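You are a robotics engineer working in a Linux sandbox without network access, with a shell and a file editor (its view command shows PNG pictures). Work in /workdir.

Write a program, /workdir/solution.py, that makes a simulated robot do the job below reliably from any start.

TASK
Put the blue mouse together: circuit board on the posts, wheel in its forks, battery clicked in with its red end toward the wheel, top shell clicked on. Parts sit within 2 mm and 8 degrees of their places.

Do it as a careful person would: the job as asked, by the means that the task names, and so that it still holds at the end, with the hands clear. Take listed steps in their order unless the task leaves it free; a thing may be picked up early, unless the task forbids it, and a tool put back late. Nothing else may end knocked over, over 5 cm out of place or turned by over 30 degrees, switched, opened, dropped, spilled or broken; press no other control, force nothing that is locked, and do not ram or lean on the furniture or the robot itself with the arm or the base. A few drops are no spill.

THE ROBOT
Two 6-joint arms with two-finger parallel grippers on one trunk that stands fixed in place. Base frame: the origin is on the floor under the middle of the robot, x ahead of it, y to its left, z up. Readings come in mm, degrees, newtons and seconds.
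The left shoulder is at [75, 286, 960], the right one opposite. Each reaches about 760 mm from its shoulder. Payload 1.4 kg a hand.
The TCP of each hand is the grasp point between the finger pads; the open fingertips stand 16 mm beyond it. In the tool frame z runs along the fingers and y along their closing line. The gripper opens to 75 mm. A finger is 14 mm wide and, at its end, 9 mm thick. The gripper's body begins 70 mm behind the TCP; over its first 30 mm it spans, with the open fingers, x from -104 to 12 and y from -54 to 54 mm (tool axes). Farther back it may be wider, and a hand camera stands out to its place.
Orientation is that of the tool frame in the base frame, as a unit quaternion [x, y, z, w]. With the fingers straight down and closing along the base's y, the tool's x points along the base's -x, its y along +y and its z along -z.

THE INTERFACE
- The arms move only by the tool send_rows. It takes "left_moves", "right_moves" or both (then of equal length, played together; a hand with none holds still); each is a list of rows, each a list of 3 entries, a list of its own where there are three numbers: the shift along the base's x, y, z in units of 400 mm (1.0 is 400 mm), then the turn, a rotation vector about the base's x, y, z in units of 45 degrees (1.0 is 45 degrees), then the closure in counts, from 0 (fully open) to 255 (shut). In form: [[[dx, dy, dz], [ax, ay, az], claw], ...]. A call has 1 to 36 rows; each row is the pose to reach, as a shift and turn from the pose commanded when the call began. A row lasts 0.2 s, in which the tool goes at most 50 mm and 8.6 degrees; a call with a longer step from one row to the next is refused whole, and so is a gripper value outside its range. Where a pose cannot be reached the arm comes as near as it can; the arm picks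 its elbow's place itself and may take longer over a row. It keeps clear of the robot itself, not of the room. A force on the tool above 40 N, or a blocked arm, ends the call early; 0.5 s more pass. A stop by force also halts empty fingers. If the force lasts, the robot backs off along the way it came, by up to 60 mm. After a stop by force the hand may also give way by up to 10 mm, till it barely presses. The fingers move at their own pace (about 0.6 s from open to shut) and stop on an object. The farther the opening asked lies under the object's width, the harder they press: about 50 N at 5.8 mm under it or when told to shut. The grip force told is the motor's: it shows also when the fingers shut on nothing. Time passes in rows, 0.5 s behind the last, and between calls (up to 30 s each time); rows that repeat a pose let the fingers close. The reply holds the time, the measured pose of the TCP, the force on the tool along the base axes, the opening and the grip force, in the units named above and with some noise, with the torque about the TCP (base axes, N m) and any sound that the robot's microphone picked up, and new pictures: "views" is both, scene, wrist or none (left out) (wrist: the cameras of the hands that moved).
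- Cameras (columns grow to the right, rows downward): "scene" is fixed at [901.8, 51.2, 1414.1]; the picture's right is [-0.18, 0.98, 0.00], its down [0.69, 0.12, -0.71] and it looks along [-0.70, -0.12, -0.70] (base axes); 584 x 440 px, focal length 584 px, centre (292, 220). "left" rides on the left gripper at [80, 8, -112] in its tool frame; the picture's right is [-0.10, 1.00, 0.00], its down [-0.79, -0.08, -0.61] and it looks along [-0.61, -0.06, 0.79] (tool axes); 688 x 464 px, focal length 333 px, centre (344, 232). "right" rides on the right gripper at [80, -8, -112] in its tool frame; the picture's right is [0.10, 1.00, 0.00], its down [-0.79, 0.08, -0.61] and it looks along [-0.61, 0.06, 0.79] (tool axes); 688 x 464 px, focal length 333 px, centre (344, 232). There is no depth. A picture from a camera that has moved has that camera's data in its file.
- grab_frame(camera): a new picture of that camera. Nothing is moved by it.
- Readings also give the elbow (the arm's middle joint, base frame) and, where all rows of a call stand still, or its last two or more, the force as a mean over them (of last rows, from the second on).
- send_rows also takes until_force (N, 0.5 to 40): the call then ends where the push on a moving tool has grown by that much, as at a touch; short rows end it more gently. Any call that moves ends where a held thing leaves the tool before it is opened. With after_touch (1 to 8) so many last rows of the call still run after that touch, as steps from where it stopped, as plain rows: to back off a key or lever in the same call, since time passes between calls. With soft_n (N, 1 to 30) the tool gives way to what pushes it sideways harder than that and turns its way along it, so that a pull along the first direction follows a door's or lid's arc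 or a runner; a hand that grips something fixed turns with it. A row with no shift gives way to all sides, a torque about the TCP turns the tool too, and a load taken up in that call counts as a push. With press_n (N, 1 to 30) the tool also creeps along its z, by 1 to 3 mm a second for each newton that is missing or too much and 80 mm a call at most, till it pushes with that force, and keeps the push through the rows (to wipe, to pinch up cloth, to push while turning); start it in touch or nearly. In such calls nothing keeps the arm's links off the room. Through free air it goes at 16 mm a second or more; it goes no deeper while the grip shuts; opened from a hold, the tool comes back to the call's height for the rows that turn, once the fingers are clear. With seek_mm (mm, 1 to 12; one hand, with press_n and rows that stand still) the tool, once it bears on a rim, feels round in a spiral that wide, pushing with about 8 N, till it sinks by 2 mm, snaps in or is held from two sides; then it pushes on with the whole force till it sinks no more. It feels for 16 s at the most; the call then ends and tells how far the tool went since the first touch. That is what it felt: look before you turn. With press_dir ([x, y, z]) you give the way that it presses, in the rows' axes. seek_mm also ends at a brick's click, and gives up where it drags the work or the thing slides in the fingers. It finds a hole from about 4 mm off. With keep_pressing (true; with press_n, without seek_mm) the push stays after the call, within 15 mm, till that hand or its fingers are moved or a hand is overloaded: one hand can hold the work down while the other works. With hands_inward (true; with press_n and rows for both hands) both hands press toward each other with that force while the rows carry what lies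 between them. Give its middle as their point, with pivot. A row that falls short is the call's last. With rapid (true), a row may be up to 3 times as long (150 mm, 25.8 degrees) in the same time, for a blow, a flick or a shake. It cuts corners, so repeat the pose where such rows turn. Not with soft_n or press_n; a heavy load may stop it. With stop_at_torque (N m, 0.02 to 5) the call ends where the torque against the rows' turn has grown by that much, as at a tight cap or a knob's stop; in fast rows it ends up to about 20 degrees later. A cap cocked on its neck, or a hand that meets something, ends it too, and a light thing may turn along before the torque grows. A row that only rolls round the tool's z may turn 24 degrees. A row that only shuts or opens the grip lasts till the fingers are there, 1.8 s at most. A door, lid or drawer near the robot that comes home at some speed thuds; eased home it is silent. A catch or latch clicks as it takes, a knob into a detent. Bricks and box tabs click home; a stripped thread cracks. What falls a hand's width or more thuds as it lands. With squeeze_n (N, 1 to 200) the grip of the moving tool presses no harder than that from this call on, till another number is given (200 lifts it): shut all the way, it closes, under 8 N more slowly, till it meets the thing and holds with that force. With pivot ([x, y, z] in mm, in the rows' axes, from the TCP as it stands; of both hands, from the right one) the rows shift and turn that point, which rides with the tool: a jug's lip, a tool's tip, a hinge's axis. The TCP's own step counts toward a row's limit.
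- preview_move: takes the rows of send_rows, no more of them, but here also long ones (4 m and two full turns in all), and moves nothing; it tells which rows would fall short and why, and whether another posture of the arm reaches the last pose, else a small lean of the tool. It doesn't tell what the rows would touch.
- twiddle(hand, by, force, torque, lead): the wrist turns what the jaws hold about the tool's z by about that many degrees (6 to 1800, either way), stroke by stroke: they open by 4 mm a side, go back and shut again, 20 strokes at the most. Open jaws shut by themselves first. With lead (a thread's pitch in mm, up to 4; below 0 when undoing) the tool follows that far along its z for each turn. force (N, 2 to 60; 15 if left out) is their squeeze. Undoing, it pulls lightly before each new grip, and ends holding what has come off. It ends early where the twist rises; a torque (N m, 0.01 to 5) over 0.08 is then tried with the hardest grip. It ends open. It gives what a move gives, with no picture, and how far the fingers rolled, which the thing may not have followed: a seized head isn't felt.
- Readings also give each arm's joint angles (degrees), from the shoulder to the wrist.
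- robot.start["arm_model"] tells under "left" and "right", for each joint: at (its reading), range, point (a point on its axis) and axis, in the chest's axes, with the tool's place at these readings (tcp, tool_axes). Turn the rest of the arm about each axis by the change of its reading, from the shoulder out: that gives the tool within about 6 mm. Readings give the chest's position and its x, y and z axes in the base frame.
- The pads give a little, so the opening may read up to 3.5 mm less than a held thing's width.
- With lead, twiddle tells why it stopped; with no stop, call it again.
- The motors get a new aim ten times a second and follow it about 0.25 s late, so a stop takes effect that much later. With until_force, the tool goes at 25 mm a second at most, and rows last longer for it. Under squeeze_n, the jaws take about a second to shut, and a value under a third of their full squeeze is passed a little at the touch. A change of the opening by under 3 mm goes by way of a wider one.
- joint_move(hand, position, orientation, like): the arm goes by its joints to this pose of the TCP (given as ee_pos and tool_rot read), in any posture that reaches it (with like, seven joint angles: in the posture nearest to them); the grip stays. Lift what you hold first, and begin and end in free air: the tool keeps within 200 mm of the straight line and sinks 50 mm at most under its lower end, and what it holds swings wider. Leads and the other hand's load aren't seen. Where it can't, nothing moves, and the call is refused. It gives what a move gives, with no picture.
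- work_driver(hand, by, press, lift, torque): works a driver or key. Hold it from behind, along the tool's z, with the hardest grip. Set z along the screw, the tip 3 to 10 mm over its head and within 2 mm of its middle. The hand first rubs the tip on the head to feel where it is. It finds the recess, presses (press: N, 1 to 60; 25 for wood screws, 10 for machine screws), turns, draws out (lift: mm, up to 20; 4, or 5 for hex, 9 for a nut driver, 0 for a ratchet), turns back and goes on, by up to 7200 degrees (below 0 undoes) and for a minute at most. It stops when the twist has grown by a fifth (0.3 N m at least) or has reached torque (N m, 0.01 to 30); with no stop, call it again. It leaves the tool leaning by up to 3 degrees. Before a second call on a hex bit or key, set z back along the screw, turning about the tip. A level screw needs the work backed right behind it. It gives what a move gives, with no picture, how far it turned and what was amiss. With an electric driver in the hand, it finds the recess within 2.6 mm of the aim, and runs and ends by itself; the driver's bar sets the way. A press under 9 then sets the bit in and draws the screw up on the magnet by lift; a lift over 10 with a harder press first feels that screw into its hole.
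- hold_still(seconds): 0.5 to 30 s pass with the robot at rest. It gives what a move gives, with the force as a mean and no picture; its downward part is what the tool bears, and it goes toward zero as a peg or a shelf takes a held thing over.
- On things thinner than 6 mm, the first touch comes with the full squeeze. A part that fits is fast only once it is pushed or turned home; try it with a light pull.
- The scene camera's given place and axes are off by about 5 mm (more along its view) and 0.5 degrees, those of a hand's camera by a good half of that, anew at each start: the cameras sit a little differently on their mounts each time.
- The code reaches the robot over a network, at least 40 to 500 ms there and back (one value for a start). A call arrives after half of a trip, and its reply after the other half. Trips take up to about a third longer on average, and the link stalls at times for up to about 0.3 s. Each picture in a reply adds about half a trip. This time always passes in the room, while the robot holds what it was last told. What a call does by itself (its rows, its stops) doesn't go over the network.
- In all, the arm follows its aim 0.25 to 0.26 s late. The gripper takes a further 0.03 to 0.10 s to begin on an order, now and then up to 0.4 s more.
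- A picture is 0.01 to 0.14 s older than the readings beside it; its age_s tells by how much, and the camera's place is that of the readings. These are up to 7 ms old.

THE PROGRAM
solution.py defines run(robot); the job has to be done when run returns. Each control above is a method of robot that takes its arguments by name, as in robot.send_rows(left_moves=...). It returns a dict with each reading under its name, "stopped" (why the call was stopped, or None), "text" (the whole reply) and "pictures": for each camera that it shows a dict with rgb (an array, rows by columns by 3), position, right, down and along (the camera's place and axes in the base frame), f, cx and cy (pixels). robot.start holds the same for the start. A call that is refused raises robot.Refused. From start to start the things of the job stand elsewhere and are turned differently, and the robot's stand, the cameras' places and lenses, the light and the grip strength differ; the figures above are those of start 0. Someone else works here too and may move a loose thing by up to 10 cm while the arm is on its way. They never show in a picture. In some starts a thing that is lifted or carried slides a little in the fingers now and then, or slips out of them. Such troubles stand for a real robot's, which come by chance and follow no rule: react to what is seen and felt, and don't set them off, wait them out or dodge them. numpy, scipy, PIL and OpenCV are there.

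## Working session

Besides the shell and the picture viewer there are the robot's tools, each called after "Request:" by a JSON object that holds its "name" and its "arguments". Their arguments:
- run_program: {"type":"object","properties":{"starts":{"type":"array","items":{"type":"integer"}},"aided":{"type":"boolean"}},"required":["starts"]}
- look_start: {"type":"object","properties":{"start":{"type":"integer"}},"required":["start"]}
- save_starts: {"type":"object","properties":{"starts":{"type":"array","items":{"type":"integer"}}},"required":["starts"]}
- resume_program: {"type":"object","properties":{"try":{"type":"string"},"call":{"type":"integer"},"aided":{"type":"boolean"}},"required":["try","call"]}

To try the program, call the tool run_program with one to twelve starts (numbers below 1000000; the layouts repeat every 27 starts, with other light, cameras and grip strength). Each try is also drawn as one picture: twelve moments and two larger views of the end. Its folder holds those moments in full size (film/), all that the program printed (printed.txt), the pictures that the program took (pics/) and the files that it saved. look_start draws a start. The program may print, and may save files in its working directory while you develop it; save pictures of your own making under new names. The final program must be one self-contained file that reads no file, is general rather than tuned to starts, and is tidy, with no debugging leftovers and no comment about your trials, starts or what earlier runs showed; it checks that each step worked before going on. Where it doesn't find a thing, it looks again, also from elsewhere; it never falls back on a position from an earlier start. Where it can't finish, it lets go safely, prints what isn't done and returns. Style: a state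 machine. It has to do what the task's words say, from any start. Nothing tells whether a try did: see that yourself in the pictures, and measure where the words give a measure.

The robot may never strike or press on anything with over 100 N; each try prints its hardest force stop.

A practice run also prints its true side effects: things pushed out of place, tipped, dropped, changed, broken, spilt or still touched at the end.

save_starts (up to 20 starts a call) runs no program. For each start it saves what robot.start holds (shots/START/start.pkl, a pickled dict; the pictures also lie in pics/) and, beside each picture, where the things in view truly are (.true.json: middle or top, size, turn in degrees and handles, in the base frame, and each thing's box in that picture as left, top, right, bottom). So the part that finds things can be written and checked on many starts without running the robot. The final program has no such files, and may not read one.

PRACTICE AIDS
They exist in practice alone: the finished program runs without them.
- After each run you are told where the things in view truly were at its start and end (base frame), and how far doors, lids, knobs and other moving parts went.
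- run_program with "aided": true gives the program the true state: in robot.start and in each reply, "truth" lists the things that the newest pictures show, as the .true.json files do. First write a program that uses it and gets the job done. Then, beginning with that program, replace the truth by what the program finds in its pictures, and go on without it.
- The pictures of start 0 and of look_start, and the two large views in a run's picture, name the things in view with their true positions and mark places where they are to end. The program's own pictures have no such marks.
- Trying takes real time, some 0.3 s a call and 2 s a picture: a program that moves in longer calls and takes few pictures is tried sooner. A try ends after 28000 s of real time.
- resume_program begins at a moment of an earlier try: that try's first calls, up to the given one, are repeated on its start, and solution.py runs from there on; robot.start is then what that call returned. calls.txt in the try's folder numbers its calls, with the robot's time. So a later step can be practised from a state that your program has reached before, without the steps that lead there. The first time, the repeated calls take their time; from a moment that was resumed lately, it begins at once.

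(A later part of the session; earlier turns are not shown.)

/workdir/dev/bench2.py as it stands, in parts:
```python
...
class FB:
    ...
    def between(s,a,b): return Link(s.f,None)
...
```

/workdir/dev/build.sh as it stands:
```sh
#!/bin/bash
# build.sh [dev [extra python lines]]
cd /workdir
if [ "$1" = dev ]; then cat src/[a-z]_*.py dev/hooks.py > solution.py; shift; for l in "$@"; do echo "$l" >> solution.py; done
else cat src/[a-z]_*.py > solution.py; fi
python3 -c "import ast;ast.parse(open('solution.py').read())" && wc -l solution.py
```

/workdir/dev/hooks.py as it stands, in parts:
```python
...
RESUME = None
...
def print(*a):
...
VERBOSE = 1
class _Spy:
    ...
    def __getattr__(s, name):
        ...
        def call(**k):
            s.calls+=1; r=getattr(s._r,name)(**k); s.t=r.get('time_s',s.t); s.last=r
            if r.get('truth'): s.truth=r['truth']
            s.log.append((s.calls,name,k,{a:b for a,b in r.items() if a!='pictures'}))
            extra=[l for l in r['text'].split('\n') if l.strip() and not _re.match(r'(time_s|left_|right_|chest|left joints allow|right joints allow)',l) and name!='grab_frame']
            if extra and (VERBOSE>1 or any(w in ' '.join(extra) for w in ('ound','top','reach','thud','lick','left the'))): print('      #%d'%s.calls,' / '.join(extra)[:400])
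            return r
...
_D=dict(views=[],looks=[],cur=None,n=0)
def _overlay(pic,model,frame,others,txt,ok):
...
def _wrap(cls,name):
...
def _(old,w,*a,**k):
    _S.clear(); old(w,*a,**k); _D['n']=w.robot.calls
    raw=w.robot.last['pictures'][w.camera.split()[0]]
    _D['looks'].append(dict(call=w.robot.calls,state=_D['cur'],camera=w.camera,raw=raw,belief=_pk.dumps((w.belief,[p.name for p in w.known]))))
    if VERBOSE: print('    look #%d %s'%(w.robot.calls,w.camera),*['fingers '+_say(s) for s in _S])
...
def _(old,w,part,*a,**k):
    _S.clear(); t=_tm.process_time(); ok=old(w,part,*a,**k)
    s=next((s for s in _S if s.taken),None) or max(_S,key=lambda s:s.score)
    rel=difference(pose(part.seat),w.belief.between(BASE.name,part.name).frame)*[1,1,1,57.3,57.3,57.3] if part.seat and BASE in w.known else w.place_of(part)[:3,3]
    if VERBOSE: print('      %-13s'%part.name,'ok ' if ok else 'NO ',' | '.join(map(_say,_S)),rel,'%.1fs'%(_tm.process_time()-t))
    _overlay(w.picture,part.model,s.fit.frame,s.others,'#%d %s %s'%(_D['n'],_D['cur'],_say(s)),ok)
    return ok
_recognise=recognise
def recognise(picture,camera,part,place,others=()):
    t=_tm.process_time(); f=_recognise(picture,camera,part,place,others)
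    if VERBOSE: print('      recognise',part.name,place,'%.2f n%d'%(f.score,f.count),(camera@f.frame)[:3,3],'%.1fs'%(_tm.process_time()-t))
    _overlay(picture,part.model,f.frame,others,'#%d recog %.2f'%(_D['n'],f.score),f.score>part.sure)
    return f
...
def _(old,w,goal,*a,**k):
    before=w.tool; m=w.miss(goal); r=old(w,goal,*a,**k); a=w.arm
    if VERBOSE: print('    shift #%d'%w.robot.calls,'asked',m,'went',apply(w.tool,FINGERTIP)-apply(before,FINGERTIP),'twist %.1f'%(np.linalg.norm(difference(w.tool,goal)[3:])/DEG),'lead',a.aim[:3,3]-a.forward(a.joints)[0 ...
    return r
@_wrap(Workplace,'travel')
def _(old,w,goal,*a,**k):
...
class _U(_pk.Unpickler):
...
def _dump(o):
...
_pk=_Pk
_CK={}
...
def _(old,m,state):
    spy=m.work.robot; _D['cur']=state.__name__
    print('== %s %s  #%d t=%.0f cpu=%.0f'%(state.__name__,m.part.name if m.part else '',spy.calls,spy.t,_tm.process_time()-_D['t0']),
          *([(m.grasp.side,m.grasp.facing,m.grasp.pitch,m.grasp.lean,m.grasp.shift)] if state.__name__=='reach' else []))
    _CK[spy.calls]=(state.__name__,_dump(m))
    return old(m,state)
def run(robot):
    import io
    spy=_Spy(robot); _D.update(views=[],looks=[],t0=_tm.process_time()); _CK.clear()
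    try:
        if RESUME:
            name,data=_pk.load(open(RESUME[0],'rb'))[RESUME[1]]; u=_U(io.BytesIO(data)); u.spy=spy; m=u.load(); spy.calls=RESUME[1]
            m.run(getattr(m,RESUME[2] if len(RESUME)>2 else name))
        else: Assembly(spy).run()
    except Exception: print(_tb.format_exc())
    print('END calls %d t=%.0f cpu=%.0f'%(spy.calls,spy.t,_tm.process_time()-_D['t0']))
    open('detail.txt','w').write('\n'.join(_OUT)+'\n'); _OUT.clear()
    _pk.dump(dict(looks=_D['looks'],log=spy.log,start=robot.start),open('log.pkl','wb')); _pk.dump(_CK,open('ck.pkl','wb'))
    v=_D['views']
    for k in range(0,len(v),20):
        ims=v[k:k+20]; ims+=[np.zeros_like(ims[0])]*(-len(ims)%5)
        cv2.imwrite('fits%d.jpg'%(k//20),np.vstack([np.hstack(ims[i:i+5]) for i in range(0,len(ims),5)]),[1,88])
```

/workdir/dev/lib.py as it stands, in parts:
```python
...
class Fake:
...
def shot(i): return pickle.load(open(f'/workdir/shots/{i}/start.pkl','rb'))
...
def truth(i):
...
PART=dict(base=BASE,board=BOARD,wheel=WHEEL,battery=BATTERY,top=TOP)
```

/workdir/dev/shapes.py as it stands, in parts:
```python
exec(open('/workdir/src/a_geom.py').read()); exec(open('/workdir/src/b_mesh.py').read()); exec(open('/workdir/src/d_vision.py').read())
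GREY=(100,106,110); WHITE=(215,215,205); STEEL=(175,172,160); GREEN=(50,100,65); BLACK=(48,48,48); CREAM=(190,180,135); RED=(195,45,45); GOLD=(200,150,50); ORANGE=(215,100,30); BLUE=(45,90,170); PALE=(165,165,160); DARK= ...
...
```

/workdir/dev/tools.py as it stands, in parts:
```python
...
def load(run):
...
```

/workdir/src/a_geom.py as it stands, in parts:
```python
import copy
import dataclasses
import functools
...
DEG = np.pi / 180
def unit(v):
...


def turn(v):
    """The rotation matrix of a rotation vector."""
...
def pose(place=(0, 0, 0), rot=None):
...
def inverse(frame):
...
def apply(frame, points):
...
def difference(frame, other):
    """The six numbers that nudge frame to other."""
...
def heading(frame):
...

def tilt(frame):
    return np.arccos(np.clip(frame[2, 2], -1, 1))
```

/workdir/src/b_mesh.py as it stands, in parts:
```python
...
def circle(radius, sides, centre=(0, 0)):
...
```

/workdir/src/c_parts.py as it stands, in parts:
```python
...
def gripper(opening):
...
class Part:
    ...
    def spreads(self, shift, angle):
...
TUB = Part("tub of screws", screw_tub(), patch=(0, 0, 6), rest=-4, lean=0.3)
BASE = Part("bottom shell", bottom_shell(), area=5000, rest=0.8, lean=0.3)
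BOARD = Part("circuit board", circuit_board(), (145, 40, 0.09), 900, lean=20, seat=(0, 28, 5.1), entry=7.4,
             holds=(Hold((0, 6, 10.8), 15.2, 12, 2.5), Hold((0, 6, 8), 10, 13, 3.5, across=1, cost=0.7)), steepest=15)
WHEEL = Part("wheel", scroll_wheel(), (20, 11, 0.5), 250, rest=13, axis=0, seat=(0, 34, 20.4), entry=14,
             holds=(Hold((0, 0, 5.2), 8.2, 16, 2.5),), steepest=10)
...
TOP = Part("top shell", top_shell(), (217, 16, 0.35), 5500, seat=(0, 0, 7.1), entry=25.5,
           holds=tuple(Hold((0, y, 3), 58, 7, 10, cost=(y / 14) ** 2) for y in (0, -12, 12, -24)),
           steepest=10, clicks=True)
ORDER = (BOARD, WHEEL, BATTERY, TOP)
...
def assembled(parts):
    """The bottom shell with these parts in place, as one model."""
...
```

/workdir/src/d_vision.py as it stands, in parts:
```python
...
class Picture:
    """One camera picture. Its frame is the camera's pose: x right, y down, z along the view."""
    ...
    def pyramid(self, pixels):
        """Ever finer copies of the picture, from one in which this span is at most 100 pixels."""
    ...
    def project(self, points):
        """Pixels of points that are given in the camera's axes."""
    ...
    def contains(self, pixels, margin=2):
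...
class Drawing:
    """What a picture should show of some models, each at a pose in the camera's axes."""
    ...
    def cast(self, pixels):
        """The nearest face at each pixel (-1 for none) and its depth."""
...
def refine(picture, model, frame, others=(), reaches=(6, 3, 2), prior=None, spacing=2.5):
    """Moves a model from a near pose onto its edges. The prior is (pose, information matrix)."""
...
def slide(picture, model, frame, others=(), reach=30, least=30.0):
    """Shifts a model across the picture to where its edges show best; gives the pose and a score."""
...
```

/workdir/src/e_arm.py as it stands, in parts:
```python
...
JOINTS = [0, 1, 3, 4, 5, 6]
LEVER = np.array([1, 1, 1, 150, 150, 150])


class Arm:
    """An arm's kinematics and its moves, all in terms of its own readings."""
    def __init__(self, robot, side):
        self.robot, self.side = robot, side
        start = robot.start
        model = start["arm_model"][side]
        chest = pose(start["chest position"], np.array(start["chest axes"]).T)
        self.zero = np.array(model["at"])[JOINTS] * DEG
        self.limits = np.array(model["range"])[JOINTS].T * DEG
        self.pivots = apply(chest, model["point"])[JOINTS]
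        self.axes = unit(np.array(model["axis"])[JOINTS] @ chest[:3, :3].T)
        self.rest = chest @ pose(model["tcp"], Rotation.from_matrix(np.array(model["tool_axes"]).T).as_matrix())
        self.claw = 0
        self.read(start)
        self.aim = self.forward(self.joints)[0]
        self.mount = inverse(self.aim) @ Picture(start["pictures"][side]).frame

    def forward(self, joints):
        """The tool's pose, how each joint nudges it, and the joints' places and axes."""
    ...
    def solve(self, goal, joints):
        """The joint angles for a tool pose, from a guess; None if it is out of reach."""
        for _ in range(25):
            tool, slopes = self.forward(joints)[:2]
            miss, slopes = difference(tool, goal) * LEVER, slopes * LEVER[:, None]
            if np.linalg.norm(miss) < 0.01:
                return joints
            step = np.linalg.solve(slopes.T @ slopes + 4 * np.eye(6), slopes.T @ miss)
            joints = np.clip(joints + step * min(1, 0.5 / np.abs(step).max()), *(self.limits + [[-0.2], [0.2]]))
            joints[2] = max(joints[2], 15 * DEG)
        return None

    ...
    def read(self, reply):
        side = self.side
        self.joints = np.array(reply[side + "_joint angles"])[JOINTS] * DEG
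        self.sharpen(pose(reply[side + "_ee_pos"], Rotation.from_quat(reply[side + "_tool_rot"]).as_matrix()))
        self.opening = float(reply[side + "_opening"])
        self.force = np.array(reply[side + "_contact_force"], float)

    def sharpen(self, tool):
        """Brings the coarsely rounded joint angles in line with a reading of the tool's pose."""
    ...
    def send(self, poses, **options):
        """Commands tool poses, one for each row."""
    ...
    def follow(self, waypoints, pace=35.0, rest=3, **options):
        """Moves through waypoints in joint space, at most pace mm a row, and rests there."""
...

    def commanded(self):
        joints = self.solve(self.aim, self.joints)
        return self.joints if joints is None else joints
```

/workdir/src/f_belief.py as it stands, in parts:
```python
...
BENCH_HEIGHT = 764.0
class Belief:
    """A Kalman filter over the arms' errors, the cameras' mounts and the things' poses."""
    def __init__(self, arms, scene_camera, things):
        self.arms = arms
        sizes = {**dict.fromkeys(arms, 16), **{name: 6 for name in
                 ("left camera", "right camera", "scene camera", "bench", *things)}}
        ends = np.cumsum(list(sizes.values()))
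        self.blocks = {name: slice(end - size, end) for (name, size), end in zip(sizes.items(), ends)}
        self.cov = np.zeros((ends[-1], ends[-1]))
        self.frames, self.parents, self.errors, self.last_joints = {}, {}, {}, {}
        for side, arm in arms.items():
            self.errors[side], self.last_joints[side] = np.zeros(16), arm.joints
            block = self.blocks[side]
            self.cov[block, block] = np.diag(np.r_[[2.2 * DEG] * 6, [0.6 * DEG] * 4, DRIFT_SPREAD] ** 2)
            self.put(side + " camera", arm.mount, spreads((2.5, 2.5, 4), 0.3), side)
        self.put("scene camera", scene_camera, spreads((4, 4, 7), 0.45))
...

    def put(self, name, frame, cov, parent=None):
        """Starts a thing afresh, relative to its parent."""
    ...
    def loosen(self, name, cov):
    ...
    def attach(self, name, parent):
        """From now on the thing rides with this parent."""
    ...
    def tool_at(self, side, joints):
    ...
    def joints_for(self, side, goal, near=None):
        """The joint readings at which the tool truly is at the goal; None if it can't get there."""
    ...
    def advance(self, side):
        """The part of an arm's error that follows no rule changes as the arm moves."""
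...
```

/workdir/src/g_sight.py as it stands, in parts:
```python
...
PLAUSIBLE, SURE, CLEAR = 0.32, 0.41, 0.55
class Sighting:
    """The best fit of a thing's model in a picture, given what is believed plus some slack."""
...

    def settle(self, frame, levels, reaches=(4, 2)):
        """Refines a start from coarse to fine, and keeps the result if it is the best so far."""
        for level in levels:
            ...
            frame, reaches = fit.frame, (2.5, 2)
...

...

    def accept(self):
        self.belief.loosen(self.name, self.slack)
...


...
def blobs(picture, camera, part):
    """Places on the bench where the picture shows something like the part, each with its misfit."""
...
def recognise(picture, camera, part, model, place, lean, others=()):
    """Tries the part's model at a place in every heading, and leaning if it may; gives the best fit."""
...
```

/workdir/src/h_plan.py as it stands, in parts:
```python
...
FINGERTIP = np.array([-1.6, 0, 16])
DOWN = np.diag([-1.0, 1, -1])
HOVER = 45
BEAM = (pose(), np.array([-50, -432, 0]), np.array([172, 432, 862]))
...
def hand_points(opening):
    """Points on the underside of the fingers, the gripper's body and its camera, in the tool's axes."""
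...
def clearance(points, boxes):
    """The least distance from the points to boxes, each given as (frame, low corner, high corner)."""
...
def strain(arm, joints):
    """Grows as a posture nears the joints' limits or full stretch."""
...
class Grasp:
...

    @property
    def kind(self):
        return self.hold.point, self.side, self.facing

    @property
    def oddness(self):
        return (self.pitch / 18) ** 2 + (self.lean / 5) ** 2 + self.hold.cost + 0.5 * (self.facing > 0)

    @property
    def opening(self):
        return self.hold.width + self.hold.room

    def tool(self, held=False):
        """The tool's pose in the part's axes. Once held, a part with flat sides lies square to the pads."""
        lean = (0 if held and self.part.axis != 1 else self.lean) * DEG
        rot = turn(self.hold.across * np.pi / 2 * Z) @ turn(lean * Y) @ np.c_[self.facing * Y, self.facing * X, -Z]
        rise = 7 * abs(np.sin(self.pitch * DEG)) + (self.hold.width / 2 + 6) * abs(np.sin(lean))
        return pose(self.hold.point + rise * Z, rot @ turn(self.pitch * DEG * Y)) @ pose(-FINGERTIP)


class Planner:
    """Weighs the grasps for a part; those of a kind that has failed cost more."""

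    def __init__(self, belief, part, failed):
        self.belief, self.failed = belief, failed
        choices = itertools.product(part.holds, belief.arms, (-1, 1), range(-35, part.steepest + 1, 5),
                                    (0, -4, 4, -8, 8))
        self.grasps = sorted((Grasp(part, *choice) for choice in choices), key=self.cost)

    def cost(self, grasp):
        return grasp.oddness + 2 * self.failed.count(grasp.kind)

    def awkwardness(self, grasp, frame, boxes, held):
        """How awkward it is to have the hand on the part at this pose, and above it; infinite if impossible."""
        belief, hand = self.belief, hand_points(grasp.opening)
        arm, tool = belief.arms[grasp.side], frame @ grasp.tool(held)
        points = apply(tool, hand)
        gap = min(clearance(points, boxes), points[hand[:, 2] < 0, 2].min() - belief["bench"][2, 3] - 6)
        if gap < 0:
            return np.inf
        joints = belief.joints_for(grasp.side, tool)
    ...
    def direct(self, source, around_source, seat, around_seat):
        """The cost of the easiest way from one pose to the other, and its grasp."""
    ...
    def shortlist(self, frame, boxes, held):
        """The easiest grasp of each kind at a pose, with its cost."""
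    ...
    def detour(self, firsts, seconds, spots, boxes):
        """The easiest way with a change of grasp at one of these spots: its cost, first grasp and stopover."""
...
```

```bash
cd /workdir && head -22 runs/018_start3/printed.txt | sed 's/  */ /g'
```

```text
push4 tip [358.1 95.7 762.9] dq [ 0.03 0.94 0.54 -1.02 0.03 0.03] F [-1.02, 0.63, 3.63] [-0.06, -0.02, 0.03] 
push7 tip [357.9 95.3 762.6] dq [-0.06 1.86 0.55 -1.24 0.05 -0.05] F [2.01, -1.48, 7.56] [-0.02, 0.01, 0.02] 
push10 tip [357.6 95.2 762. ] dq [-0.02 2.33 1.25 -2.26 0.05 -0.02] F [0.4, -0.13, 9.78] [-0.04, -0.02, -0.02] 
push14 tip [357.9 95.6 761.3] dq [ 0.08 3.33 1.68 -3.06 0.04 0.07] F [0.97, -0.96, 14.64] [-0.06, -0.01, -0.01] 
j0+1 tip [357.1 94.3 761.4] dq [ 0.54 3.32 1.71 -3.09 0.04 0.08] F [1.59, 0.41, 13.46] [-0.07, 0.03, 0.05] 
j0-1 tip [358.6 96.7 761.5] dq [-0.36 3.32 1.73 -3.16 0.19 0.19] F [-0.39, -0.74, 13.03] [-0.04, -0.04, -0.01] 
j1+1 tip [357.3 95.2 761. ] dq [ 0.05 4.05 1.72 -3.13 0.19 0.04] F [-0.79, 0.84, 15.43] [-0.06, -0.03, -0.06] 
j1-1 tip [357.4 95. 762. ] dq [ 0.04 2.8 1.42 -2.89 0.22 0.13] F [1.26, -0.32, 11.29] [-0.04, 0.05, -0.02] 
j2+1 tip [357.5 95.5 761.3] dq [ 0.16 3.56 2.49 -2.72 0.33 0.15] F [2.88, -1.9, 16.02] [-0.04, 0.05, 0.01] 
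j2-1 tip [357.7 95.2 761.6] dq [ 0.08 2.86 1.3 -3.98 0.21 0.18] F [-1.96, 1.62, 11.91] [-0.1, -0.03, 0.03] 
j3+1 tip [357.2 95.7 761.5] dq [ 0.11 2.99 2.24 -0.83 0.21 0.1 ] F [3.01, -2.12, 12.45] [-0.02, 0.02, -0.01] 
j3-1 tip [358.5 95.9 761.4] dq [ 0.24 3.54 1.37 -5.68 0.19 0.13] F [-0.67, 0.23, 15.59] [-0.05, 0.01, -0.06] 
j4+1 tip [358.5 97. 761.2] dq [ 0.12 3.46 1.43 -2.84 2.64 0. ] F [-1.63, -0.32, 13.61] [-0.14, 0.05, 0.0] 
j4-1 tip [356.9 93.7 761.3] dq [ 0.46 3.48 1.42 -2.75 -1.47 0.33] F [1.7, 0.37, 12.79] [0.03, 0.02, 0.06] 
j5+1 tip [357.1 94.8 761.5] dq [ 0.25 3.48 1.47 -2.93 0.24 0.95] F [0.87, 0.19, 12.77] [-0.03, 0.03, -0.01] 
j5-1 tip [358.4 96.1 761.1] dq [ 0.13 3.41 1.49 -2.84 0.49 -0.49] F [-1.03, -0.32, 11.92] [-0.04, 0.04, 0.06] 
push14 tip [358.2 95.7 761.1] dq [-0.06 3.41 1.71 -3.14 0.01 -0.08] F [1.0, -0.65, 13.54] [-0.04, 0.05, -0.01] 
push20 tip [357.7 95.3 760.5] dq [-0.06 4.94 2.19 -4.17 0.09 -0.1 ] F [1.67, -1.37, 19.82] [-0.06, 0.0, -0.01] 
push26 tip [357.3 95.1 759.5] dq [-0.04 6.2 3.14 -5.65 0.09 -0.1 ] F [1.18, -0.77, 24.68] [-0.06, 0.02, 0.0] 
push0 tip [357.9 94.8 763.4] dq [-0.03 0.74 -0.19 -0.13 -0.12 -0.03] F [0.7, -0.25, 2.31] [-0.03, 0.01, 0.01] 
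push0 tip [357.7 94.9 763.8] dq [-0. 0.08 -0.04 -0.05 0. -0. ] F [1.57, -0.62, 0.52] [0.0, -0.02, -0.01] 
push4 tip [357.6 96. 770.9] dq [-0. 1.01 0.76 1.37 -0.06 -0.02] F [0.8, -0.77, 3.48] [0.03, 0.03, 0.0] 
```

```bash
cd /workdir && python3 - <<'E'
s=open('src/a_geom.py').read()
s=s.replace("import copy\n","import collections\nimport copy\n")
s=s[:s.index("def tilt(frame):")]+'''def upright(frame, axis):
    """The pose, rolled about one of its own axes until its z points up as far as it can."""
    roll = np.arctan2(np.cross(frame[:3, 2], Z) @ frame[:3, axis], frame[2, 2])
    return frame @ pose(rot=turn(roll * np.eye(3)[axis]))


'''
open('src/a_geom.py','w').write(s)

s=open('src/e_arm.py').read()
s=s.replace('''LEVER = np.array([1, 1, 1, 150, 150, 150])
''','''LEVER = np.array([1, 1, 1, 150, 150, 150])
STIFFNESS = np.array([80, 80, 80, 10, 10, 10]) * 1000.0     # of the joints, N mm per radian
''')
s=s.replace('''        self.claw = 0
        self.read(start)''','''        self.claw, self.snapped = 0, False
        self.read(start)''')
s=s.replace('''        self.force = np.array(reply[side + "_contact_force"], float)
''','''        self.force = np.array(reply.get(side + "_mean force", reply[side + "_contact_force"]), float)
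        self.snapped |= any(sound in str(reply.get("heard")) for sound in ("snap", "click"))
''')
s=s.replace('''    def commanded(self):''','''    def exert(self, force, point):
        """Leads the command so that a point of the tool pushes where it is; both are in the tool's axes."""
        torques = self.forward(self.joints)[1].T @ np.r_[force, np.cross(point, force)]
        return self.follow([self.joints + torques / STIFFNESS], 12)

    def lead(self):
        """How far the command lies beyond the tool."""
        return self.aim[:3, 3] - self.forward(self.joints)[0][:3, 3]

    def commanded(self):''')
open('src/e_arm.py','w').write(s)

s=open('src/g_sight.py').read()
a=s.index("    def settle(self"); b=s.index("    def accept(self):")
s=s[:a]+'''    @property
    def merit(self):
        return self.score - 0.002 * self.surprise ** 2

    def settle(self, frame, levels, reaches=(5, 3, 2)):
        """Refines a start from coarse to fine, and keeps the result if it is the best so far."""
        for level in levels:
            fit = refine(level, self.model, frame, self.others, reaches, (self.guess, self.firmness))
            frame, reaches = fit.frame, (2.5, 2)
        step = difference(self.guess, frame)
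        surprise = float(np.sqrt(step @ self.firmness @ step))
        if self.fit is None or fit.score - 0.002 * surprise ** 2 > self.merit:
            self.fit, self.score, self.surprise = fit, fit.score, surprise

    def seek(self):
        """Tries the expected pose, then the shifts, turns and distances that the doubt allows."""
        depth = max(self.guess[2, 3], 50)
        blur = np.sqrt(np.trace(self.doubt[:3, :3]) / 3)
        self.settle(self.guess, [self.picture], (4, 2))
        if self.score < CLEAR or blur > 1.5:
            levels = self.picture.pyramid(self.model.length * self.picture.focal / depth)
            for start in self.starts(levels[0], blur / depth):
                self.settle(start, levels)
        self.settle(slide(self.picture, self.model, self.fit.frame, self.others, 10, least=10)[0], [self.picture])
        return self

    def starts(self, level, blur):
        def best_of(starts, keep, reach=6):
            tries = [slide(level, self.model, start, self.others, reach) for start in starts]
            return [frame for frame, _ in sorted(tries, key=lambda found: -found[1])[:keep]]

        count = min(int(np.sqrt(self.doubt[5, 5]) * 2.5 / (7 * DEG) + 0.5), 4)
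        starts = best_of([self.guess @ pose(rot=turn(7 * DEG * k * Z)) for k in range(-count, count + 1)], 2,
                         int(np.clip(3.5 * blur * level.focal, 4, 60)))
        if blur > 0.015:
            starts = best_of([pose(scale * start[:3, 3], start[:3, :3]) for start in starts
                              for scale in (0.945, 1, 1.055)], len(starts) + 1)
        if np.sqrt(self.doubt[3, 3] + self.doubt[4, 4]) > 11 * DEG:
            starts = best_of(starts + [start @ pose(rot=turn(np.r_[axis, 0])) for start in starts[:2]
                                       for axis in circle(22 * DEG, 8)], 4)
        return starts

'''+s[b:]
open('src/g_sight.py','w').write(s)
E
cat > src/i_work.py <<'E'
# ---------------------------------------------------------------- looking and moving

SIDES = {"left": 1, "right": -1}


class Trouble(Exception):
    """A step has not worked."""


class Workplace:
    """The arms and cameras, used in terms of where things truly are."""

    def __init__(self, robot):
        self.robot = robot
        self.arms = {side: Arm(robot, side) for side in SIDES}
        self.overview = Picture(robot.start["pictures"]["scene"])
        names = [part.name for part in (TUB, BASE, *ORDER)] + [side + " fingers" for side in SIDES]
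        self.belief = Belief(self.arms, self.overview.frame, names)
        for side in SIDES:
            self.belief.put(side + " fingers", np.eye(4), 0, side)
        self.known, self.fallen, self.parked = set(), set(), set()
        self.seated, self.held = (), None
        self.side = "left"
        self.picture, self.camera = self.overview, "scene camera"

    @property
    def arm(self):
        return self.arms[self.side]

    @property
    def tool(self):
        return self.belief[self.side]

    @property
    def level(self):
        return self.belief["bench"][2, 3]

    def place_of(self, part):
        return self.belief[part.name]

    # ---- looking

    def look(self):
        """Takes a picture with the working hand's camera; empty fingers in it show how the camera sits."""
        self.picture = Picture(self.robot.grab_frame(camera=self.side)["pictures"][self.side])
        self.camera = self.side + " camera"
        self.arm.sharpen(self.picture.frame @ inverse(self.arm.mount))
        self.belief.advance(self.side)
        if not self.held:
            fingers = Sighting(self.belief, self.picture, self.camera, self.side + " fingers",
                               gripper(self.arm.opening)).seek()
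            if fingers.score > CLEAR and fingers.surprise < 5:
                fingers.accept()

    def look_over(self, afresh=False):
        """Turns to the scene camera's picture: the last one, or a new one with the arms out of the way."""
        if afresh:
            self.park()
            self.overview = Picture(self.robot.grab_frame(camera="scene")["pictures"]["scene"])
        self.picture, self.camera = self.overview, "scene camera"

    def model_of(self, part):
        return assembled(self.seated) if part is BASE else part.model

    def in_the_way(self, part):
        """The other models that may hide some of the part, in the camera's axes."""
        others = [(other.model, other.name) for other in self.known - {part, BASE, *self.seated}]
        if BASE in self.known - {part}:
            others.append((assembled(tuple(other for other in self.seated if other is not part)), BASE.name))
        if self.picture is not self.overview:
            others.append((gripper(self.arm.opening), self.side))
        return [(model, self.belief.between(self.camera, name).frame) for model, name in others]

    def spot(self, part, *slacks, expected=True):
        """Fits a known part in the newest picture, with ever more slack; tells whether it is there."""
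        others, best = self.in_the_way(part), None
        for slack in slacks or (0,):
            sighting = Sighting(self.belief, self.picture, self.camera, part.name, self.model_of(part),
                                others, slack).seek()
            least = PLAUSIBLE if expected and sighting.surprise < 3 else SURE
            if sighting.score > least and sighting.surprise < 6 and sighting.fit.count > 30:
                if best is None or sighting.merit > best.merit + 0.03:
                    best = sighting
            if best and best.score > CLEAR and best.surprise < 3:
                break
            expected = False
        if best:
            best.accept()
        return best is not None

    def patches(self, part, near, radius):
        """Where the newest picture shows something like the part, likeliest first."""
        found = blobs(self.picture, self.belief[self.camera], part)
        return [place for _, place in sorted(found, key=lambda blob: blob[0] + np.linalg.norm(blob[1] - near) / radius)]

    def identify(self, part, places, least=SURE - 0.05):
        """Tries to recognise the part at one of these places in the newest picture, and from then on knows it."""
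        camera, others = self.belief[self.camera], self.in_the_way(part)
        lean = 20 if part in self.fallen else part.lean
        best = None
        for place in places:
            fit = recognise(self.picture, camera, part, self.model_of(part), place, lean, others)
            if fit.count > 40 and fit.score > least:
                best, least = fit, fit.score
            if least > CLEAR:
                break
        if best is None:
            return False
        frame = camera @ best.frame
        if part is WHEEL and frame[:3, 0] @ self.place_of(BASE)[:3, 0] < 0:
            frame = frame @ pose(rot=turn(np.pi * Z))
        if lean < 10:
            frame = pose(frame[:3, 3], turn(heading(frame) * Z))
        elif part.axis is not None:
            frame = upright(frame, part.axis)
        height = self.level + part.rest + 0.15 * lean
        frame[:3, 3] += (frame[:3, 3] - camera[:3, 3]) * (height - frame[2, 3]) / (frame[2, 3] - camera[2, 3])
        rise = 0.3 if part is BASE else 8 if part in self.fallen else 4
        self.belief.put(part.name, inverse(self.belief["bench"]) @ frame,
                        part.spreads((15, 15, rise), (lean, lean, 6)), "bench")
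        self.known.add(part)
        if not self.spot(part, expected=False) and part is not TUB:
            self.known.discard(part)
        return part in self.known

    def notice(self, parts):
        """Brings up to date which of these loose parts lie in the newest picture, and where."""
        middle = self.tool[:3, 3]
        for part in parts:
            if part in self.known and self.in_view(part) and not self.spot(part, 0, part.spreads(5, 5)):
                self.known.discard(part)
            if part not in self.known:
                near = [place for place in self.patches(part, middle, 150)[:1] if np.linalg.norm(place - middle) < 190]
                self.identify(part, near)
        if TUB in self.known and self.in_view(TUB):
            self.spot(TUB, expected=False)

    def in_view(self, part):
        seen = apply(self.belief.between(self.camera, part.name).frame, part.centre)
        pixel = self.picture.project(seen)
        hand = Drawing(self.picture, [(gripper(self.arm.opening), self.belief.between(self.camera, self.side).frame)])
        return seen[2] < 320 and self.picture.contains(pixel, 20) and hand.cast(pixel[None])[0][0] < 0

    def free_spots(self, part):
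        """Places near the bottom shell, on the plain surface that it lies on, that have room for the part."""
        offsets = np.stack(np.meshgrid(*[np.arange(-170.0, 171, 2)] * 2, [0.0]), -1)[:, :, 0]
        places = apply(self.place_of(BASE) @ pose(-BASE.rest * Z), offsets)
        pixels = self.overview.project(apply(inverse(self.belief["scene camera"]), places))
        grey = cv2.GaussianBlur(self.overview.read(pixels).mean(2), (0, 0), 1)
        rough = cv2.morphologyEx(grey, cv2.MORPH_GRADIENT, np.ones((3, 3))) > 0.13 * grey
        plain = np.uint8(~rough & self.overview.contains(pixels))
        labels, distance = cv2.connectedComponents(plain)[1], np.linalg.norm(offsets, axis=2)
        surface = np.bincount(labels[(plain > 0) & (np.abs(distance - 50) < 10)], minlength=1).argmax()
        room = 2 * cv2.distanceTransform(np.uint8(labels == surface) * plain * (distance < 168), cv2.DIST_L2, 5)
        radius, spots = np.linalg.norm(part.corners[:, :2], axis=1).max(), []
        for _ in range(4):
            row, column = np.unravel_index(room.argmax(), room.shape)
            if room[row, column] > radius and clearance(places[row, column, None], self.boxes(part)) > radius:
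                spots.append(places[row, column] + (part.rest - (part is WHEEL)) * Z)
            room[np.linalg.norm(offsets - offsets[row, column], axis=2) < 35] = 0
        return spots

    # ---- moving

    def boxes(self, *ignored):
        """What the hand must keep clear of."""
        return [BEAM] + [(self.place_of(part), part.low, part.high) for part in self.known - {self.held, *ignored}]

    def outline(self):
        """Points on the underside of the hand and of what it holds, in the tool's axes."""
        points = hand_points(round(self.arm.opening))
        if self.held:
            points = np.vstack([points, apply(self.belief.frames[self.held.name], self.held.corners)])
        return points

    def use(self, side):
        """Makes this the working hand; the other one gets out of the way."""
        for self.side in SIDES.keys() - {side}:
            self.park()
        self.side = side

    def park(self):
        if self.side not in self.parked:
            self.travel(pose((250, 310 * SIDES[self.side], 980), DOWN))
            self.parked.add(self.side)

    def raised(self, frame, height, near):
        """Joint angles for a pose lifted to a height, with the fingers swung outward if need be."""
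        place = frame[:3, 3] + max(height - frame[2, 3], 0) * Z
        sideways = unit(np.cross(place - self.arm.pivots[0], Z))
        for swing in np.arange(0, 31, 5) * DEG:
            joints = self.belief.joints_for(self.side, pose(place, turn(swing * sideways) @ frame[:3, :3]), near)
            if np.isfinite(strain(self.arm, joints)):
                return joints
        return near

    def travel(self, goal):
        """Goes up, across and down to a pose, as low as is clear of everything known."""
        end = self.belief.joints_for(self.side, goal)
        if end is None:
            raise Trouble("a pose is out of reach")
        points, boxes, start, level = self.outline(), self.boxes(), self.tool, self.level
        lowest = level + 130 if max(start[2, 3], goal[2, 3]) > level + 180 else min(start[2, 3], goal[2, 3])
        for height in np.arange(lowest, max(lowest, level + 200) + 1, 15):
            route = [self.raised(start, height, self.arm.joints), self.raised(goal, height, end)]
            swept = np.vstack([apply(self.belief.tool_at(self.side, joints), points)
                               for joints in np.linspace(*route, 16)])
            if min(clearance(swept, boxes), swept[:, 2].min() - level - 18) > 22:
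                break
        self.parked.discard(self.side)
        self.check(self.arm.follow([*route, end]))
        if np.linalg.norm(self.arm.lead()) > 14:
            self.arm.aim = self.arm.forward(self.arm.joints)[0]

    def check(self, reply):
        if reply["stopped"]:
            raise Trouble("the arm was stopped: " + str(reply["stopped"]))
        if "out of reach" in reply["text"]:
            raise Trouble("the arm fell short of a pose")

    def miss(self, goal):
        """How far the fingertips are from where they would be at the goal."""
        return apply(goal, FINGERTIP) - apply(self.tool, FINGERTIP)

    def shift(self, goal):
        """Moves the command by as much as the tool is from the goal."""
        arm = self.arm
        joints = self.belief.joints_for(self.side, goal, arm.joints)
        if joints is not None:
            joints = arm.solve(arm.forward(joints)[0] @ inverse(arm.forward(arm.joints)[0]) @ arm.aim, joints)
        if joints is None:
            raise Trouble("a pose is out of reach")
        self.check(arm.follow([joints], 12))

    def touches(self):
        """Whether the tool bears on something below it."""
        lead = -self.arm.lead()[2]
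        return lead > 10 or lead > 4.5 and self.arm.force[2] > 2.2

    def steer(self, goal, across, upright, tries=3):
        """Brings the tool to a pose nearby, to within so many mm across and in height."""
        for _ in range(tries):
            miss = self.miss(goal)
            if miss[2] < 0 and self.touches():
                break
            if np.linalg.norm(difference(self.tool, goal)[3:]) > 1.5 * DEG:
                self.shift(goal)
            elif np.hypot(*miss[:2]) > across or abs(miss[2]) > upright:
                miss[2] *= abs(miss[2]) > upright
                self.shift(pose(0.9 * miss) @ self.tool)
            else:
                break

    def descend(self, goal, beyond):
        """Goes down the vertical through the goal until the tool touches; tells whether it has."""
        while not self.touches() and self.miss(goal)[2] < beyond:
            self.shift(pose(np.r_[0.6 * np.clip(self.miss(goal)[:2], -1.5, 1.5), -2.5]) @ self.tool)
        return self.touches()

    def push(self, force):
        """Bears straight down with this force."""
        self.check(self.arm.exert(-force * self.tool[2, :3], FINGERTIP))

    def relax(self):
        """Takes the load off the arm without moving it."""
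        for _ in range(3):
            if np.linalg.norm(self.arm.lead()) > 2:
                self.arm.exert(np.zeros(3), FINGERTIP)

    def rise(self, height):
        self.shift(pose(height * Z) @ self.tool)

    def grip(self, opening):
        self.arm.claw = int(np.clip(round(255 * (1 - opening / 75)), 0, 255))
        self.arm.send([self.arm.aim] * 4)

    def viewpoint(self, place, distance, spin):
        """The hand and the pose from which a place on the bench is most easily seen, past what is held."""
        choices = []
        asides = (-75, 75) if self.held is TOP else (0,)
        for side, pitch, aside, share in itertools.product([self.side] if self.held else SIDES, range(0, -50, -10),
                                                           asides, (1, 0)):
            toward = place - self.arms[side].pivots[0]
            rot = turn((np.arctan2(toward[1], toward[0]) + share * spin) * Z) @ DOWN @ turn(pitch * DEG * Y)
            goal = pose(place, rot) @ pose(aside * Y - FINGERTIP - distance * Z)
            cost = strain(self.arms[side], self.belief.joints_for(side, goal)) + (pitch / 20) ** 2
            cost += (max(25 - clearance(apply(goal, hand_points(75)), self.boxes()), 0) / 5) ** 2
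            choices.append((cost + (side != self.side) + 5 * (1 - share), side, goal))
        return min(choices, key=lambda choice: choice[0])

    def peer(self, place, distance=85, spin=0.0):
        """Looks at a place with a hand's camera; tells whether that could be done."""
        cost, side, goal = self.viewpoint(place, distance, spin)
        if np.isfinite(cost):
            self.use(side)
            self.arm.claw = 255 if self.held else 0
            self.travel(goal)
            self.look()
        return np.isfinite(cost)


E
cat > src/j_task.py <<'E'
# ---------------------------------------------------------------- the job

AHEAD = np.array([410, 50, BENCH_HEIGHT])
BASE_SLACK = BASE.spreads((4, 4, 0), (0, 0, 4))
PATIENCE = 12                                           # setbacks for each part
NUDGES = ((0, 0), (0, 0), (0, 1), (0, -1), (0, 0))      # from the seat, for each try with one grasp
PRESSING = (5, 7, 9, 12, 15, 19, 23, 28)                # N


class Assembly:
    """The state machine. Each state is a method that returns the next one."""

    def __init__(self, robot):
        self.work = Workplace(robot)
        self.belief = self.work.belief
        self.part = BASE
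        self.grasp = self.source = self.stopover = None
        self.failed, self.tries = [], 0
        self.setbacks = collections.Counter()

    def run(self):
        state = self.survey
        while state:
            try:
                state = self.step(state)
            except (Trouble, self.work.robot.Refused) as trouble:
                print(f"Setback with the {self.part.name}: {trouble}.")
                self.setbacks[self.part] += 1
                excess = self.setbacks[self.part] - PATIENCE
                state = self.recover if excess <= 0 else self.give_up if excess <= 3 else None
        missing = [part.name for part in ORDER if part not in self.work.seated]
        print("Not done: " + ", ".join(missing) + "." if missing else "The mouse is put together.")

    def step(self, state):
        return state()

    # ---- finding things

    def leads(self, part):
        """Places where the part may be: where it was, what the scene camera shows, then a sweep of the bench."""
        work = self.work
        home = work.place_of(BASE)[:3, 3] if BASE.name in self.belief.frames else AHEAD
        if part.name in self.belief.frames:
            yield np.r_[apply(work.place_of(part), part.patch)[:2], work.level + part.rest + part.patch[2]]
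        else:
            work.look_over()
            yield from work.patches(part, home, 150)[:2]
        work.look_over(afresh=True)
        yield from work.patches(part, home, 150)[:3]
        for offset in ((0, 0), (-40, 190), (-40, -190), (110, 0), (-130, 0)):
            if work.peer(home + (*offset, 0), 190):
                yield from work.patches(part, home, 150)[:2]

    def search(self, part):
        """Follows the leads with a hand's camera; after a setback it looks from another side."""
        work, tried = self.work, []
        work.known.discard(part)
        spin = (0, 0, 50, -50)[self.setbacks[self.part] % 4] * DEG
        for lead in self.leads(part):
            if all(np.linalg.norm(lead - place) > 30 for place in tried) and work.peer(lead, spin=spin):
                tried.append(lead)
                places = [place for place in work.patches(part, lead, 60) if np.linalg.norm(place - lead) < 130]
                if work.identify(part, [*places[:2], lead]):
                    work.notice([other for other in ORDER if other not in (part, work.held, *work.seated)])
                    return
        raise Trouble(f"the {part.name} was not found")

    def offset(self, part):
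        """How far the part is from its seat: across and above in mm, and turned in degrees."""
        frame = self.belief.between(BASE.name, part.name).frame
        step = difference(pose(part.seat), frame if part.axis is None else upright(frame, part.axis))
        return np.array([np.hypot(*step[:2]), step[2], np.linalg.norm(step[3:]) / DEG])

    def sits(self, part, allowance=1.0):
        """Whether the newest picture shows the part in its seat."""
        seen = self.work.spot(part, part.spreads(0.3, 0.5), part.spreads(4, 8))
        return seen and (self.offset(part) < allowance * np.array([2, 2, 7])).all()

    # ---- the held part

    def target(self, gap=0.0):
        """Where the part is to go, or so far above that."""
        if self.stopover is not None:
            return pose(gap * Z) @ self.stopover
        return self.work.place_of(BASE) @ pose(np.add(self.part.seat, (*NUDGES[self.tries], gap)))

    def tool_for(self, gap):
        return self.target(gap) @ inverse(self.belief.frames[self.part.name])

    def has_part(self):
        return -6 < self.work.arm.opening - self.grasp.hold.width < 2.5

    def glance(self):
        """Takes a picture to follow the part in the fingers; tells whether it was seen there."""
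        work, part = self.work, self.part
        if not self.has_part():
            raise Trouble("it has slipped out of the fingers")
        work.look()
        return work.spot(part, part.spreads((0.2, 0.2, 0.2), 0.3), part.spreads(4, (12, 12, 3)))

    def let_go(self, parent):
        work, part = self.work, self.part
        self.belief.attach(part.name, parent)
        self.belief.loosen(part.name, part.spreads(1.5, 3))
        work.held = None
        work.grip(self.grasp.opening)

    def find_stopover(self, firsts):
        """The easiest way to lay the part down with one of these grasps so that it can go on to its seat."""
        work, part = self.work, self.part
        planner = Planner(self.belief, part, self.failed)
        seconds = planner.shortlist(work.place_of(BASE) @ pose(part.seat), work.boxes(part, BASE, *work.seated), True)
        return planner.detour(firsts, seconds, work.free_spots(part), work.boxes(part))

    # ---- the states

    def survey(self):
        work = self.work
        work.look_over()
        work.identify(TUB, work.patches(TUB, AHEAD, 400)[:3], least=0.3)
        self.search(BASE)
        work.look_over()
        work.spot(BASE, expected=False)
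        return self.choose

    def choose(self):
        part = next((part for part in ORDER if part not in self.work.seated), None)
        if part is None:
            return self.finish
        if part is not self.part:
            self.part, self.failed = part, []
        return self.find

    def find(self):
        self.grasp = None
        self.search(self.part)
        return self.inspect if (self.offset(self.part) < (2, 2, 7)).all() and not self.part.clicks else self.plan

    def plan(self):
        work, part = self.work, self.part
        self.source, self.stopover, self.tries = work.place_of(part), None, 0
        planner = Planner(self.belief, part, self.failed)
        around_seat = work.boxes(part, BASE, *work.seated)
        for around in (work.boxes(part), around_seat, work.boxes(BASE, *ORDER)):
            cost, self.grasp = planner.direct(self.source, around, self.target(), around_seat)
            if cost > 7 + 2 * len(self.failed):
                longer, grasp, stopover = self.find_stopover(planner.shortlist(self.source, around, False))
                if longer + 5 < cost:
                    self.grasp, self.stopover = grasp, stopover
            if self.grasp:
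                return self.reach
        raise Trouble("there is no way to grasp it")

    def reach(self):
        work, part, grasp = self.work, self.part, self.grasp

        def over(gap):
            return pose(gap * Z) @ work.place_of(part) @ grasp.tool()

        work.use(grasp.side)
        work.grip(grasp.opening)
        doubt = self.belief.doubt(self.belief.between(work.side, part.name))
        high = HOVER + min(1.5 * np.sqrt(doubt[2, 2]), 25)
        work.travel(over(high))
        for gap, across, upright in ((high, 8, 10), (20, 1.5, 3), (0, 1, 1.5)):
            work.steer(over(gap), across, upright)
            work.look()
            if not work.spot(part, 0, part.spreads(5, 5)):
                raise Trouble("it is not seen where it lay")
        work.steer(over(0), 1.2, 1.5)
        if -work.miss(over(0))[2] > grasp.hold.give:
            self.failed.append(grasp.kind)
            raise Trouble("something is in the fingers' way")
        if work.touches():
            work.relax()
        return self.pick

    def pick(self):
        work, part = self.work, self.part
        work.grip(0)
        if not self.has_part():
            self.failed.append(self.grasp.kind)
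            work.fallen.add(part)
            raise Trouble("the fingers have not closed on it")
        work.held = part
        self.belief.attach(part.name, work.side)
        frame, across = self.belief.frames[part.name], self.grasp.hold.across
        normal = frame[:3, across] * np.sign(frame[1, across])
        frame = pose(FINGERTIP, turn(np.cross(normal, Y))) @ pose(-FINGERTIP) @ frame
        frame[1, 3] -= apply(frame, self.grasp.hold.point)[1]
        square = np.arange(3) == across
        self.belief.put(part.name, frame, part.spreads(np.where(square, 0.4, 1.5), np.where(square, 4, 1.5)), work.side)
        work.rise(35)
        if not self.glance():
            self.tries = len(NUDGES)
            raise Trouble("it is not seen in the fingers")
        return self.carry

    def carry(self):
        """Brings the part over its target. The top shell hides that, so the hand first stops beside it."""
        work, part = self.work, self.part
        if self.stopover is not None:
            work.travel(self.tool_for(HOVER))
            return self.set_down
        stop = self.tool_for(HOVER)
        if part is TOP:
            beside = [pose(side * work.place_of(BASE)[:3, 0] + 8 * Z) @ stop for side in (-75, 75)]
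            stop = min(beside, key=lambda goal: strain(work.arm, self.belief.joints_for(work.side, goal))
                       + np.linalg.norm(work.miss(goal)) / 50)
        work.travel(stop)
        self.glance()
        if not work.spot(BASE, 0, BASE_SLACK):
            self.search(BASE)
            raise Trouble("the bottom shell was not where it had been")
        if part is TOP:
            work.travel(self.tool_for(HOVER))
        return self.align

    def align(self):
        work, part = self.work, self.part
        if np.linalg.norm(difference(inverse(self.belief.frames[part.name]), self.grasp.tool(held=True))[3:]) > 22 * DEG:
            self.tries = len(NUDGES)
            raise Trouble("it has turned in the fingers")
        for gap, across in ((part.entry + 17, 1.5), (part.entry + 6, 0.7)):
            work.steer(self.tool_for(gap), across, 2.5, 4)
            self.glance()
            if part is TOP:
                work.spot(BASE)
            elif not work.spot(BASE, 0, BASE_SLACK):
                raise Trouble("the bottom shell is not seen")
        work.steer(self.tool_for(gap), 0.5, 3, 4)
        return self.insert

    def insert(self):
        work, part = self.work, self.part
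        work.arm.snapped = False
        if not work.descend(self.tool_for(0), 6):
            raise Trouble("it has not met its seat")
        for force in PRESSING:
            gap = -work.miss(self.tool_for(0))[2]
            if work.arm.snapped or not part.clicks and gap < 0.5 or force > 9 and (gap > 7 or not part.clicks):
                break
            work.push(force)
        work.relax()
        gap = -work.miss(self.tool_for(0))[2]
        if not self.has_part():
            raise Trouble("it has slipped out of the fingers")
        if not (work.arm.snapped if part.clicks else gap < 2.2):
            raise Trouble(f"it has stopped {gap:.0f} mm above its seat")
        return self.release

    def release(self):
        work, part = self.work, self.part
        self.let_go(BASE.name)
        if part.clicks:
            work.seated += (part,)
        work.rise(25)
        work.arm.claw = 0
        work.rise(20)
        return self.inspect

    def inspect(self):
        """Checks the part, and those put in before it, from where the hand is and if need be from elsewhere."""
        work, part = self.work, self.part
        doubtful = [other for other in {part, *work.seated} if not other.clicks and part is not TOP]
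        for spin in (None, 0, 60 * DEG):
            if spin is None:
                work.look()
            else:
                work.peer(work.place_of(BASE)[:3, 3], 70, spin)
            if not work.spot(BASE, BASE.spreads((0.7, 0.7, 0.3), (0, 0, 0.7)), BASE_SLACK):
                self.search(BASE)
            doubtful = [other for other in doubtful if not self.sits(other, 1 if other is part else 1.7)]
            if not doubtful:
                break
        work.seated = tuple(other for other in ORDER if other in {part, *work.seated} and other not in doubtful)
        work.fallen.update(doubtful)
        if doubtful:
            raise Trouble("not seated: " + ", ".join(other.name for other in doubtful))
        self.belief.attach(part.name, BASE.name)
        return self.choose

    def set_down(self):
        work = self.work
        self.glance()
        work.steer(self.tool_for(12), 2, 3)
        work.descend(self.tool_for(0), 15)
        work.relax()
        self.let_go("bench")
        work.rise(35)
        return self.choose

    def recover(self):
        """Backs off. A part that is still held is tried again, or laid down to be grasped anew."""
        work, part = self.work, self.part
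        work.relax()
        if work.held and not self.has_part():
            work.fallen.add(part)
            self.let_go("bench")
        elif self.grasp and not work.held:
            work.grip(self.grasp.opening)
        height = apply(work.tool, work.outline())[:, 2].min() - work.level
        if height < 35:
            work.rise(45 - height)
        if not work.held:
            return self.choose if BASE in work.known else self.survey
        self.tries += 1
        if self.tries >= len(NUDGES):
            self.tries = 0
            self.failed.append(self.grasp.kind)
            stopover = self.find_stopover([(0, self.grasp)])[2]
            self.stopover = self.source if stopover is None else stopover
        return self.carry

    def give_up(self):
        """Lays down what is held: where it came from or, failing that, right where the hand is."""
        work = self.work
        work.relax()
        if work.held:
            if self.setbacks[self.part] == PATIENCE + 1:
                self.stopover = self.source
                work.travel(self.tool_for(HOVER))
            work.descend(work.tool, work.tool[2, 3] - work.level)
            work.relax()
            self.let_go("bench")
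            work.rise(35)
        return self.finish

    def finish(self):
        self.work.use(self.work.side)
        self.work.park()


def run(robot):
    Assembly(robot).run()
E
python3 - <<'E'
s=open('/workdir/dev/hooks.py').read()
s=s.replace("_overlay(w.picture,part.model,s.fit.frame","_overlay(w.picture,s.model,s.fit.frame")
s=s.replace("def recognise(picture,camera,part,place,others=()):\n    t=_tm.process_time(); f=_recognise(picture,camera,part,place,others)","def recognise(picture,camera,part,model,place,lean,others=()):\n    t=_tm.process_time(); f=_recognise(picture,camera,part,model,place,lean,others)")
s=s.replace("_overlay(picture,part.model,f.frame,others,'#%d recog %.2f'%(_D['n'],f.score),f.score>part.sure)","_overlay(picture,model,f.frame,others,'#%d recog %.2f'%(_D['n'],f.score),f.score>SURE)")
s=s.replace("""'lead',a.aim[:3,3]-a.forward(a.joints)[0][:3,3],'F',a.force,'op',a.opening,r['stopped'] or '')""","""'lead',a.lead(),'F',a.force,'op',a.opening)""")
s=s.replace("@_wrap(Workplace,'travel')","""@_wrap(Arm,'exert')
def _(old,a,f,p):
    before=a.forward(a.joints)[0]; r=old(a,f,p)
    if VERBOSE: print('    exert #%d %.0f'%(a.robot.calls,np.linalg.norm(f)),'went',apply(a.forward(a.joints)[0],FINGERTIP)-apply(before,FINGERTIP),'lead',a.lead(),'F',a.force,'op',a.opening,'gap %.1f'%-_D['m'].work.miss(_D['m'].tool_for(0))[2] if _D['m'].work.held and _D['m'].tries<len(NUDGES) else '')
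    return r
@_wrap(Workplace,'travel')""")
s=s.replace("(m.grasp.side,m.grasp.facing,m.grasp.pitch,m.grasp.lean,m.grasp.shift)]","(m.grasp.side,m.grasp.hold.point,m.grasp.hold.across,m.grasp.facing,m.grasp.pitch,m.grasp.lean,'stopover' if m.stopover is not None else '')]")
s=s.replace("spy=m.work.robot; _D['cur']=state.__name__","spy=m.work.robot; _D['cur']=state.__name__; _D['m']=m")
s=s.replace("    _CK[spy.calls]=(state.__name__,_dump(m))\n","")
s=s.replace("belief=_pk.dumps((w.belief,[p.name for p in w.known]))","belief=_pk.dumps((w.belief,[p.name for p in w.known])),seated=[p.name for p in w.seated]")
s=s.replace("""        if RESUME:
            name,data=_pk.load(open(RESUME[0],'rb'))[RESUME[1]]; u=_U(io.BytesIO(data)); u.spy=spy; m=u.load(); spy.calls=RESUME[1]
            m.run(getattr(m,RESUME[2] if len(RESUME)>2 else name))
        else: Assembly(spy).run()""","        Assembly(spy).run()")
s=s.replace("; _pk.dump(_CK,open('ck.pkl','wb'))","")
s=s.replace("if extra and (VERBOSE>1 or any(w in ' '.join(extra) for w in ('ound','top','reach','thud','lick','left the'))): print","if extra: print")
open('/workdir/dev/hooks.py','w').write(s)
E
dev/build.sh dev; cd dev; cat > t9.py <<'E'
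from lib import *
ims=[]
for i in (1,2,7,14,5,20,9,22):
    s=shot(i); T=truth(i); w=Workplace(Fake(s))
    for n in ('base','wheel','battery','top'):
        w.belief.put(PART[n].name,pose(-764*Z)@T[n],spreads(5,2),'bench'); w.known.add(PART[n])
    w.spot(BASE)
    sp=w.free_spots(BOARD); print(i,[apply(inverse(w.place_of(BASE)),p).round() for p in sp],len(w.free_spots(TOP)))
E
python3 t9.py
```

```text
1875 solution.py
1 [array([-74., -36.,  -1.]), array([-136.,   30.,   -1.])] 0
2 [array([-74., -34.,  -1.]), array([-128.,   38.,   -1.])] 0
7 [array([-76., -36.,  -1.]), array([-134.,   30.,   -1.])] 0
14 [array([-74., -36.,  -1.]), array([-130.,   40.,   -1.])] 0
5 [array([-74., -34.,  -1.]), array([ 28., 128.,  -1.]), array([-128.,   38.,   -1.]), array([ 64., 124.,  -1.])] 0
20 [array([-84., -44.,  -1.])] 0
9 [array([-74., -36.,  -1.]), array([-126.,   40.,   -1.]), array([ 66., 120.,  -1.])] 0
22 [array([-76., -38.,  -1.])] 0
```

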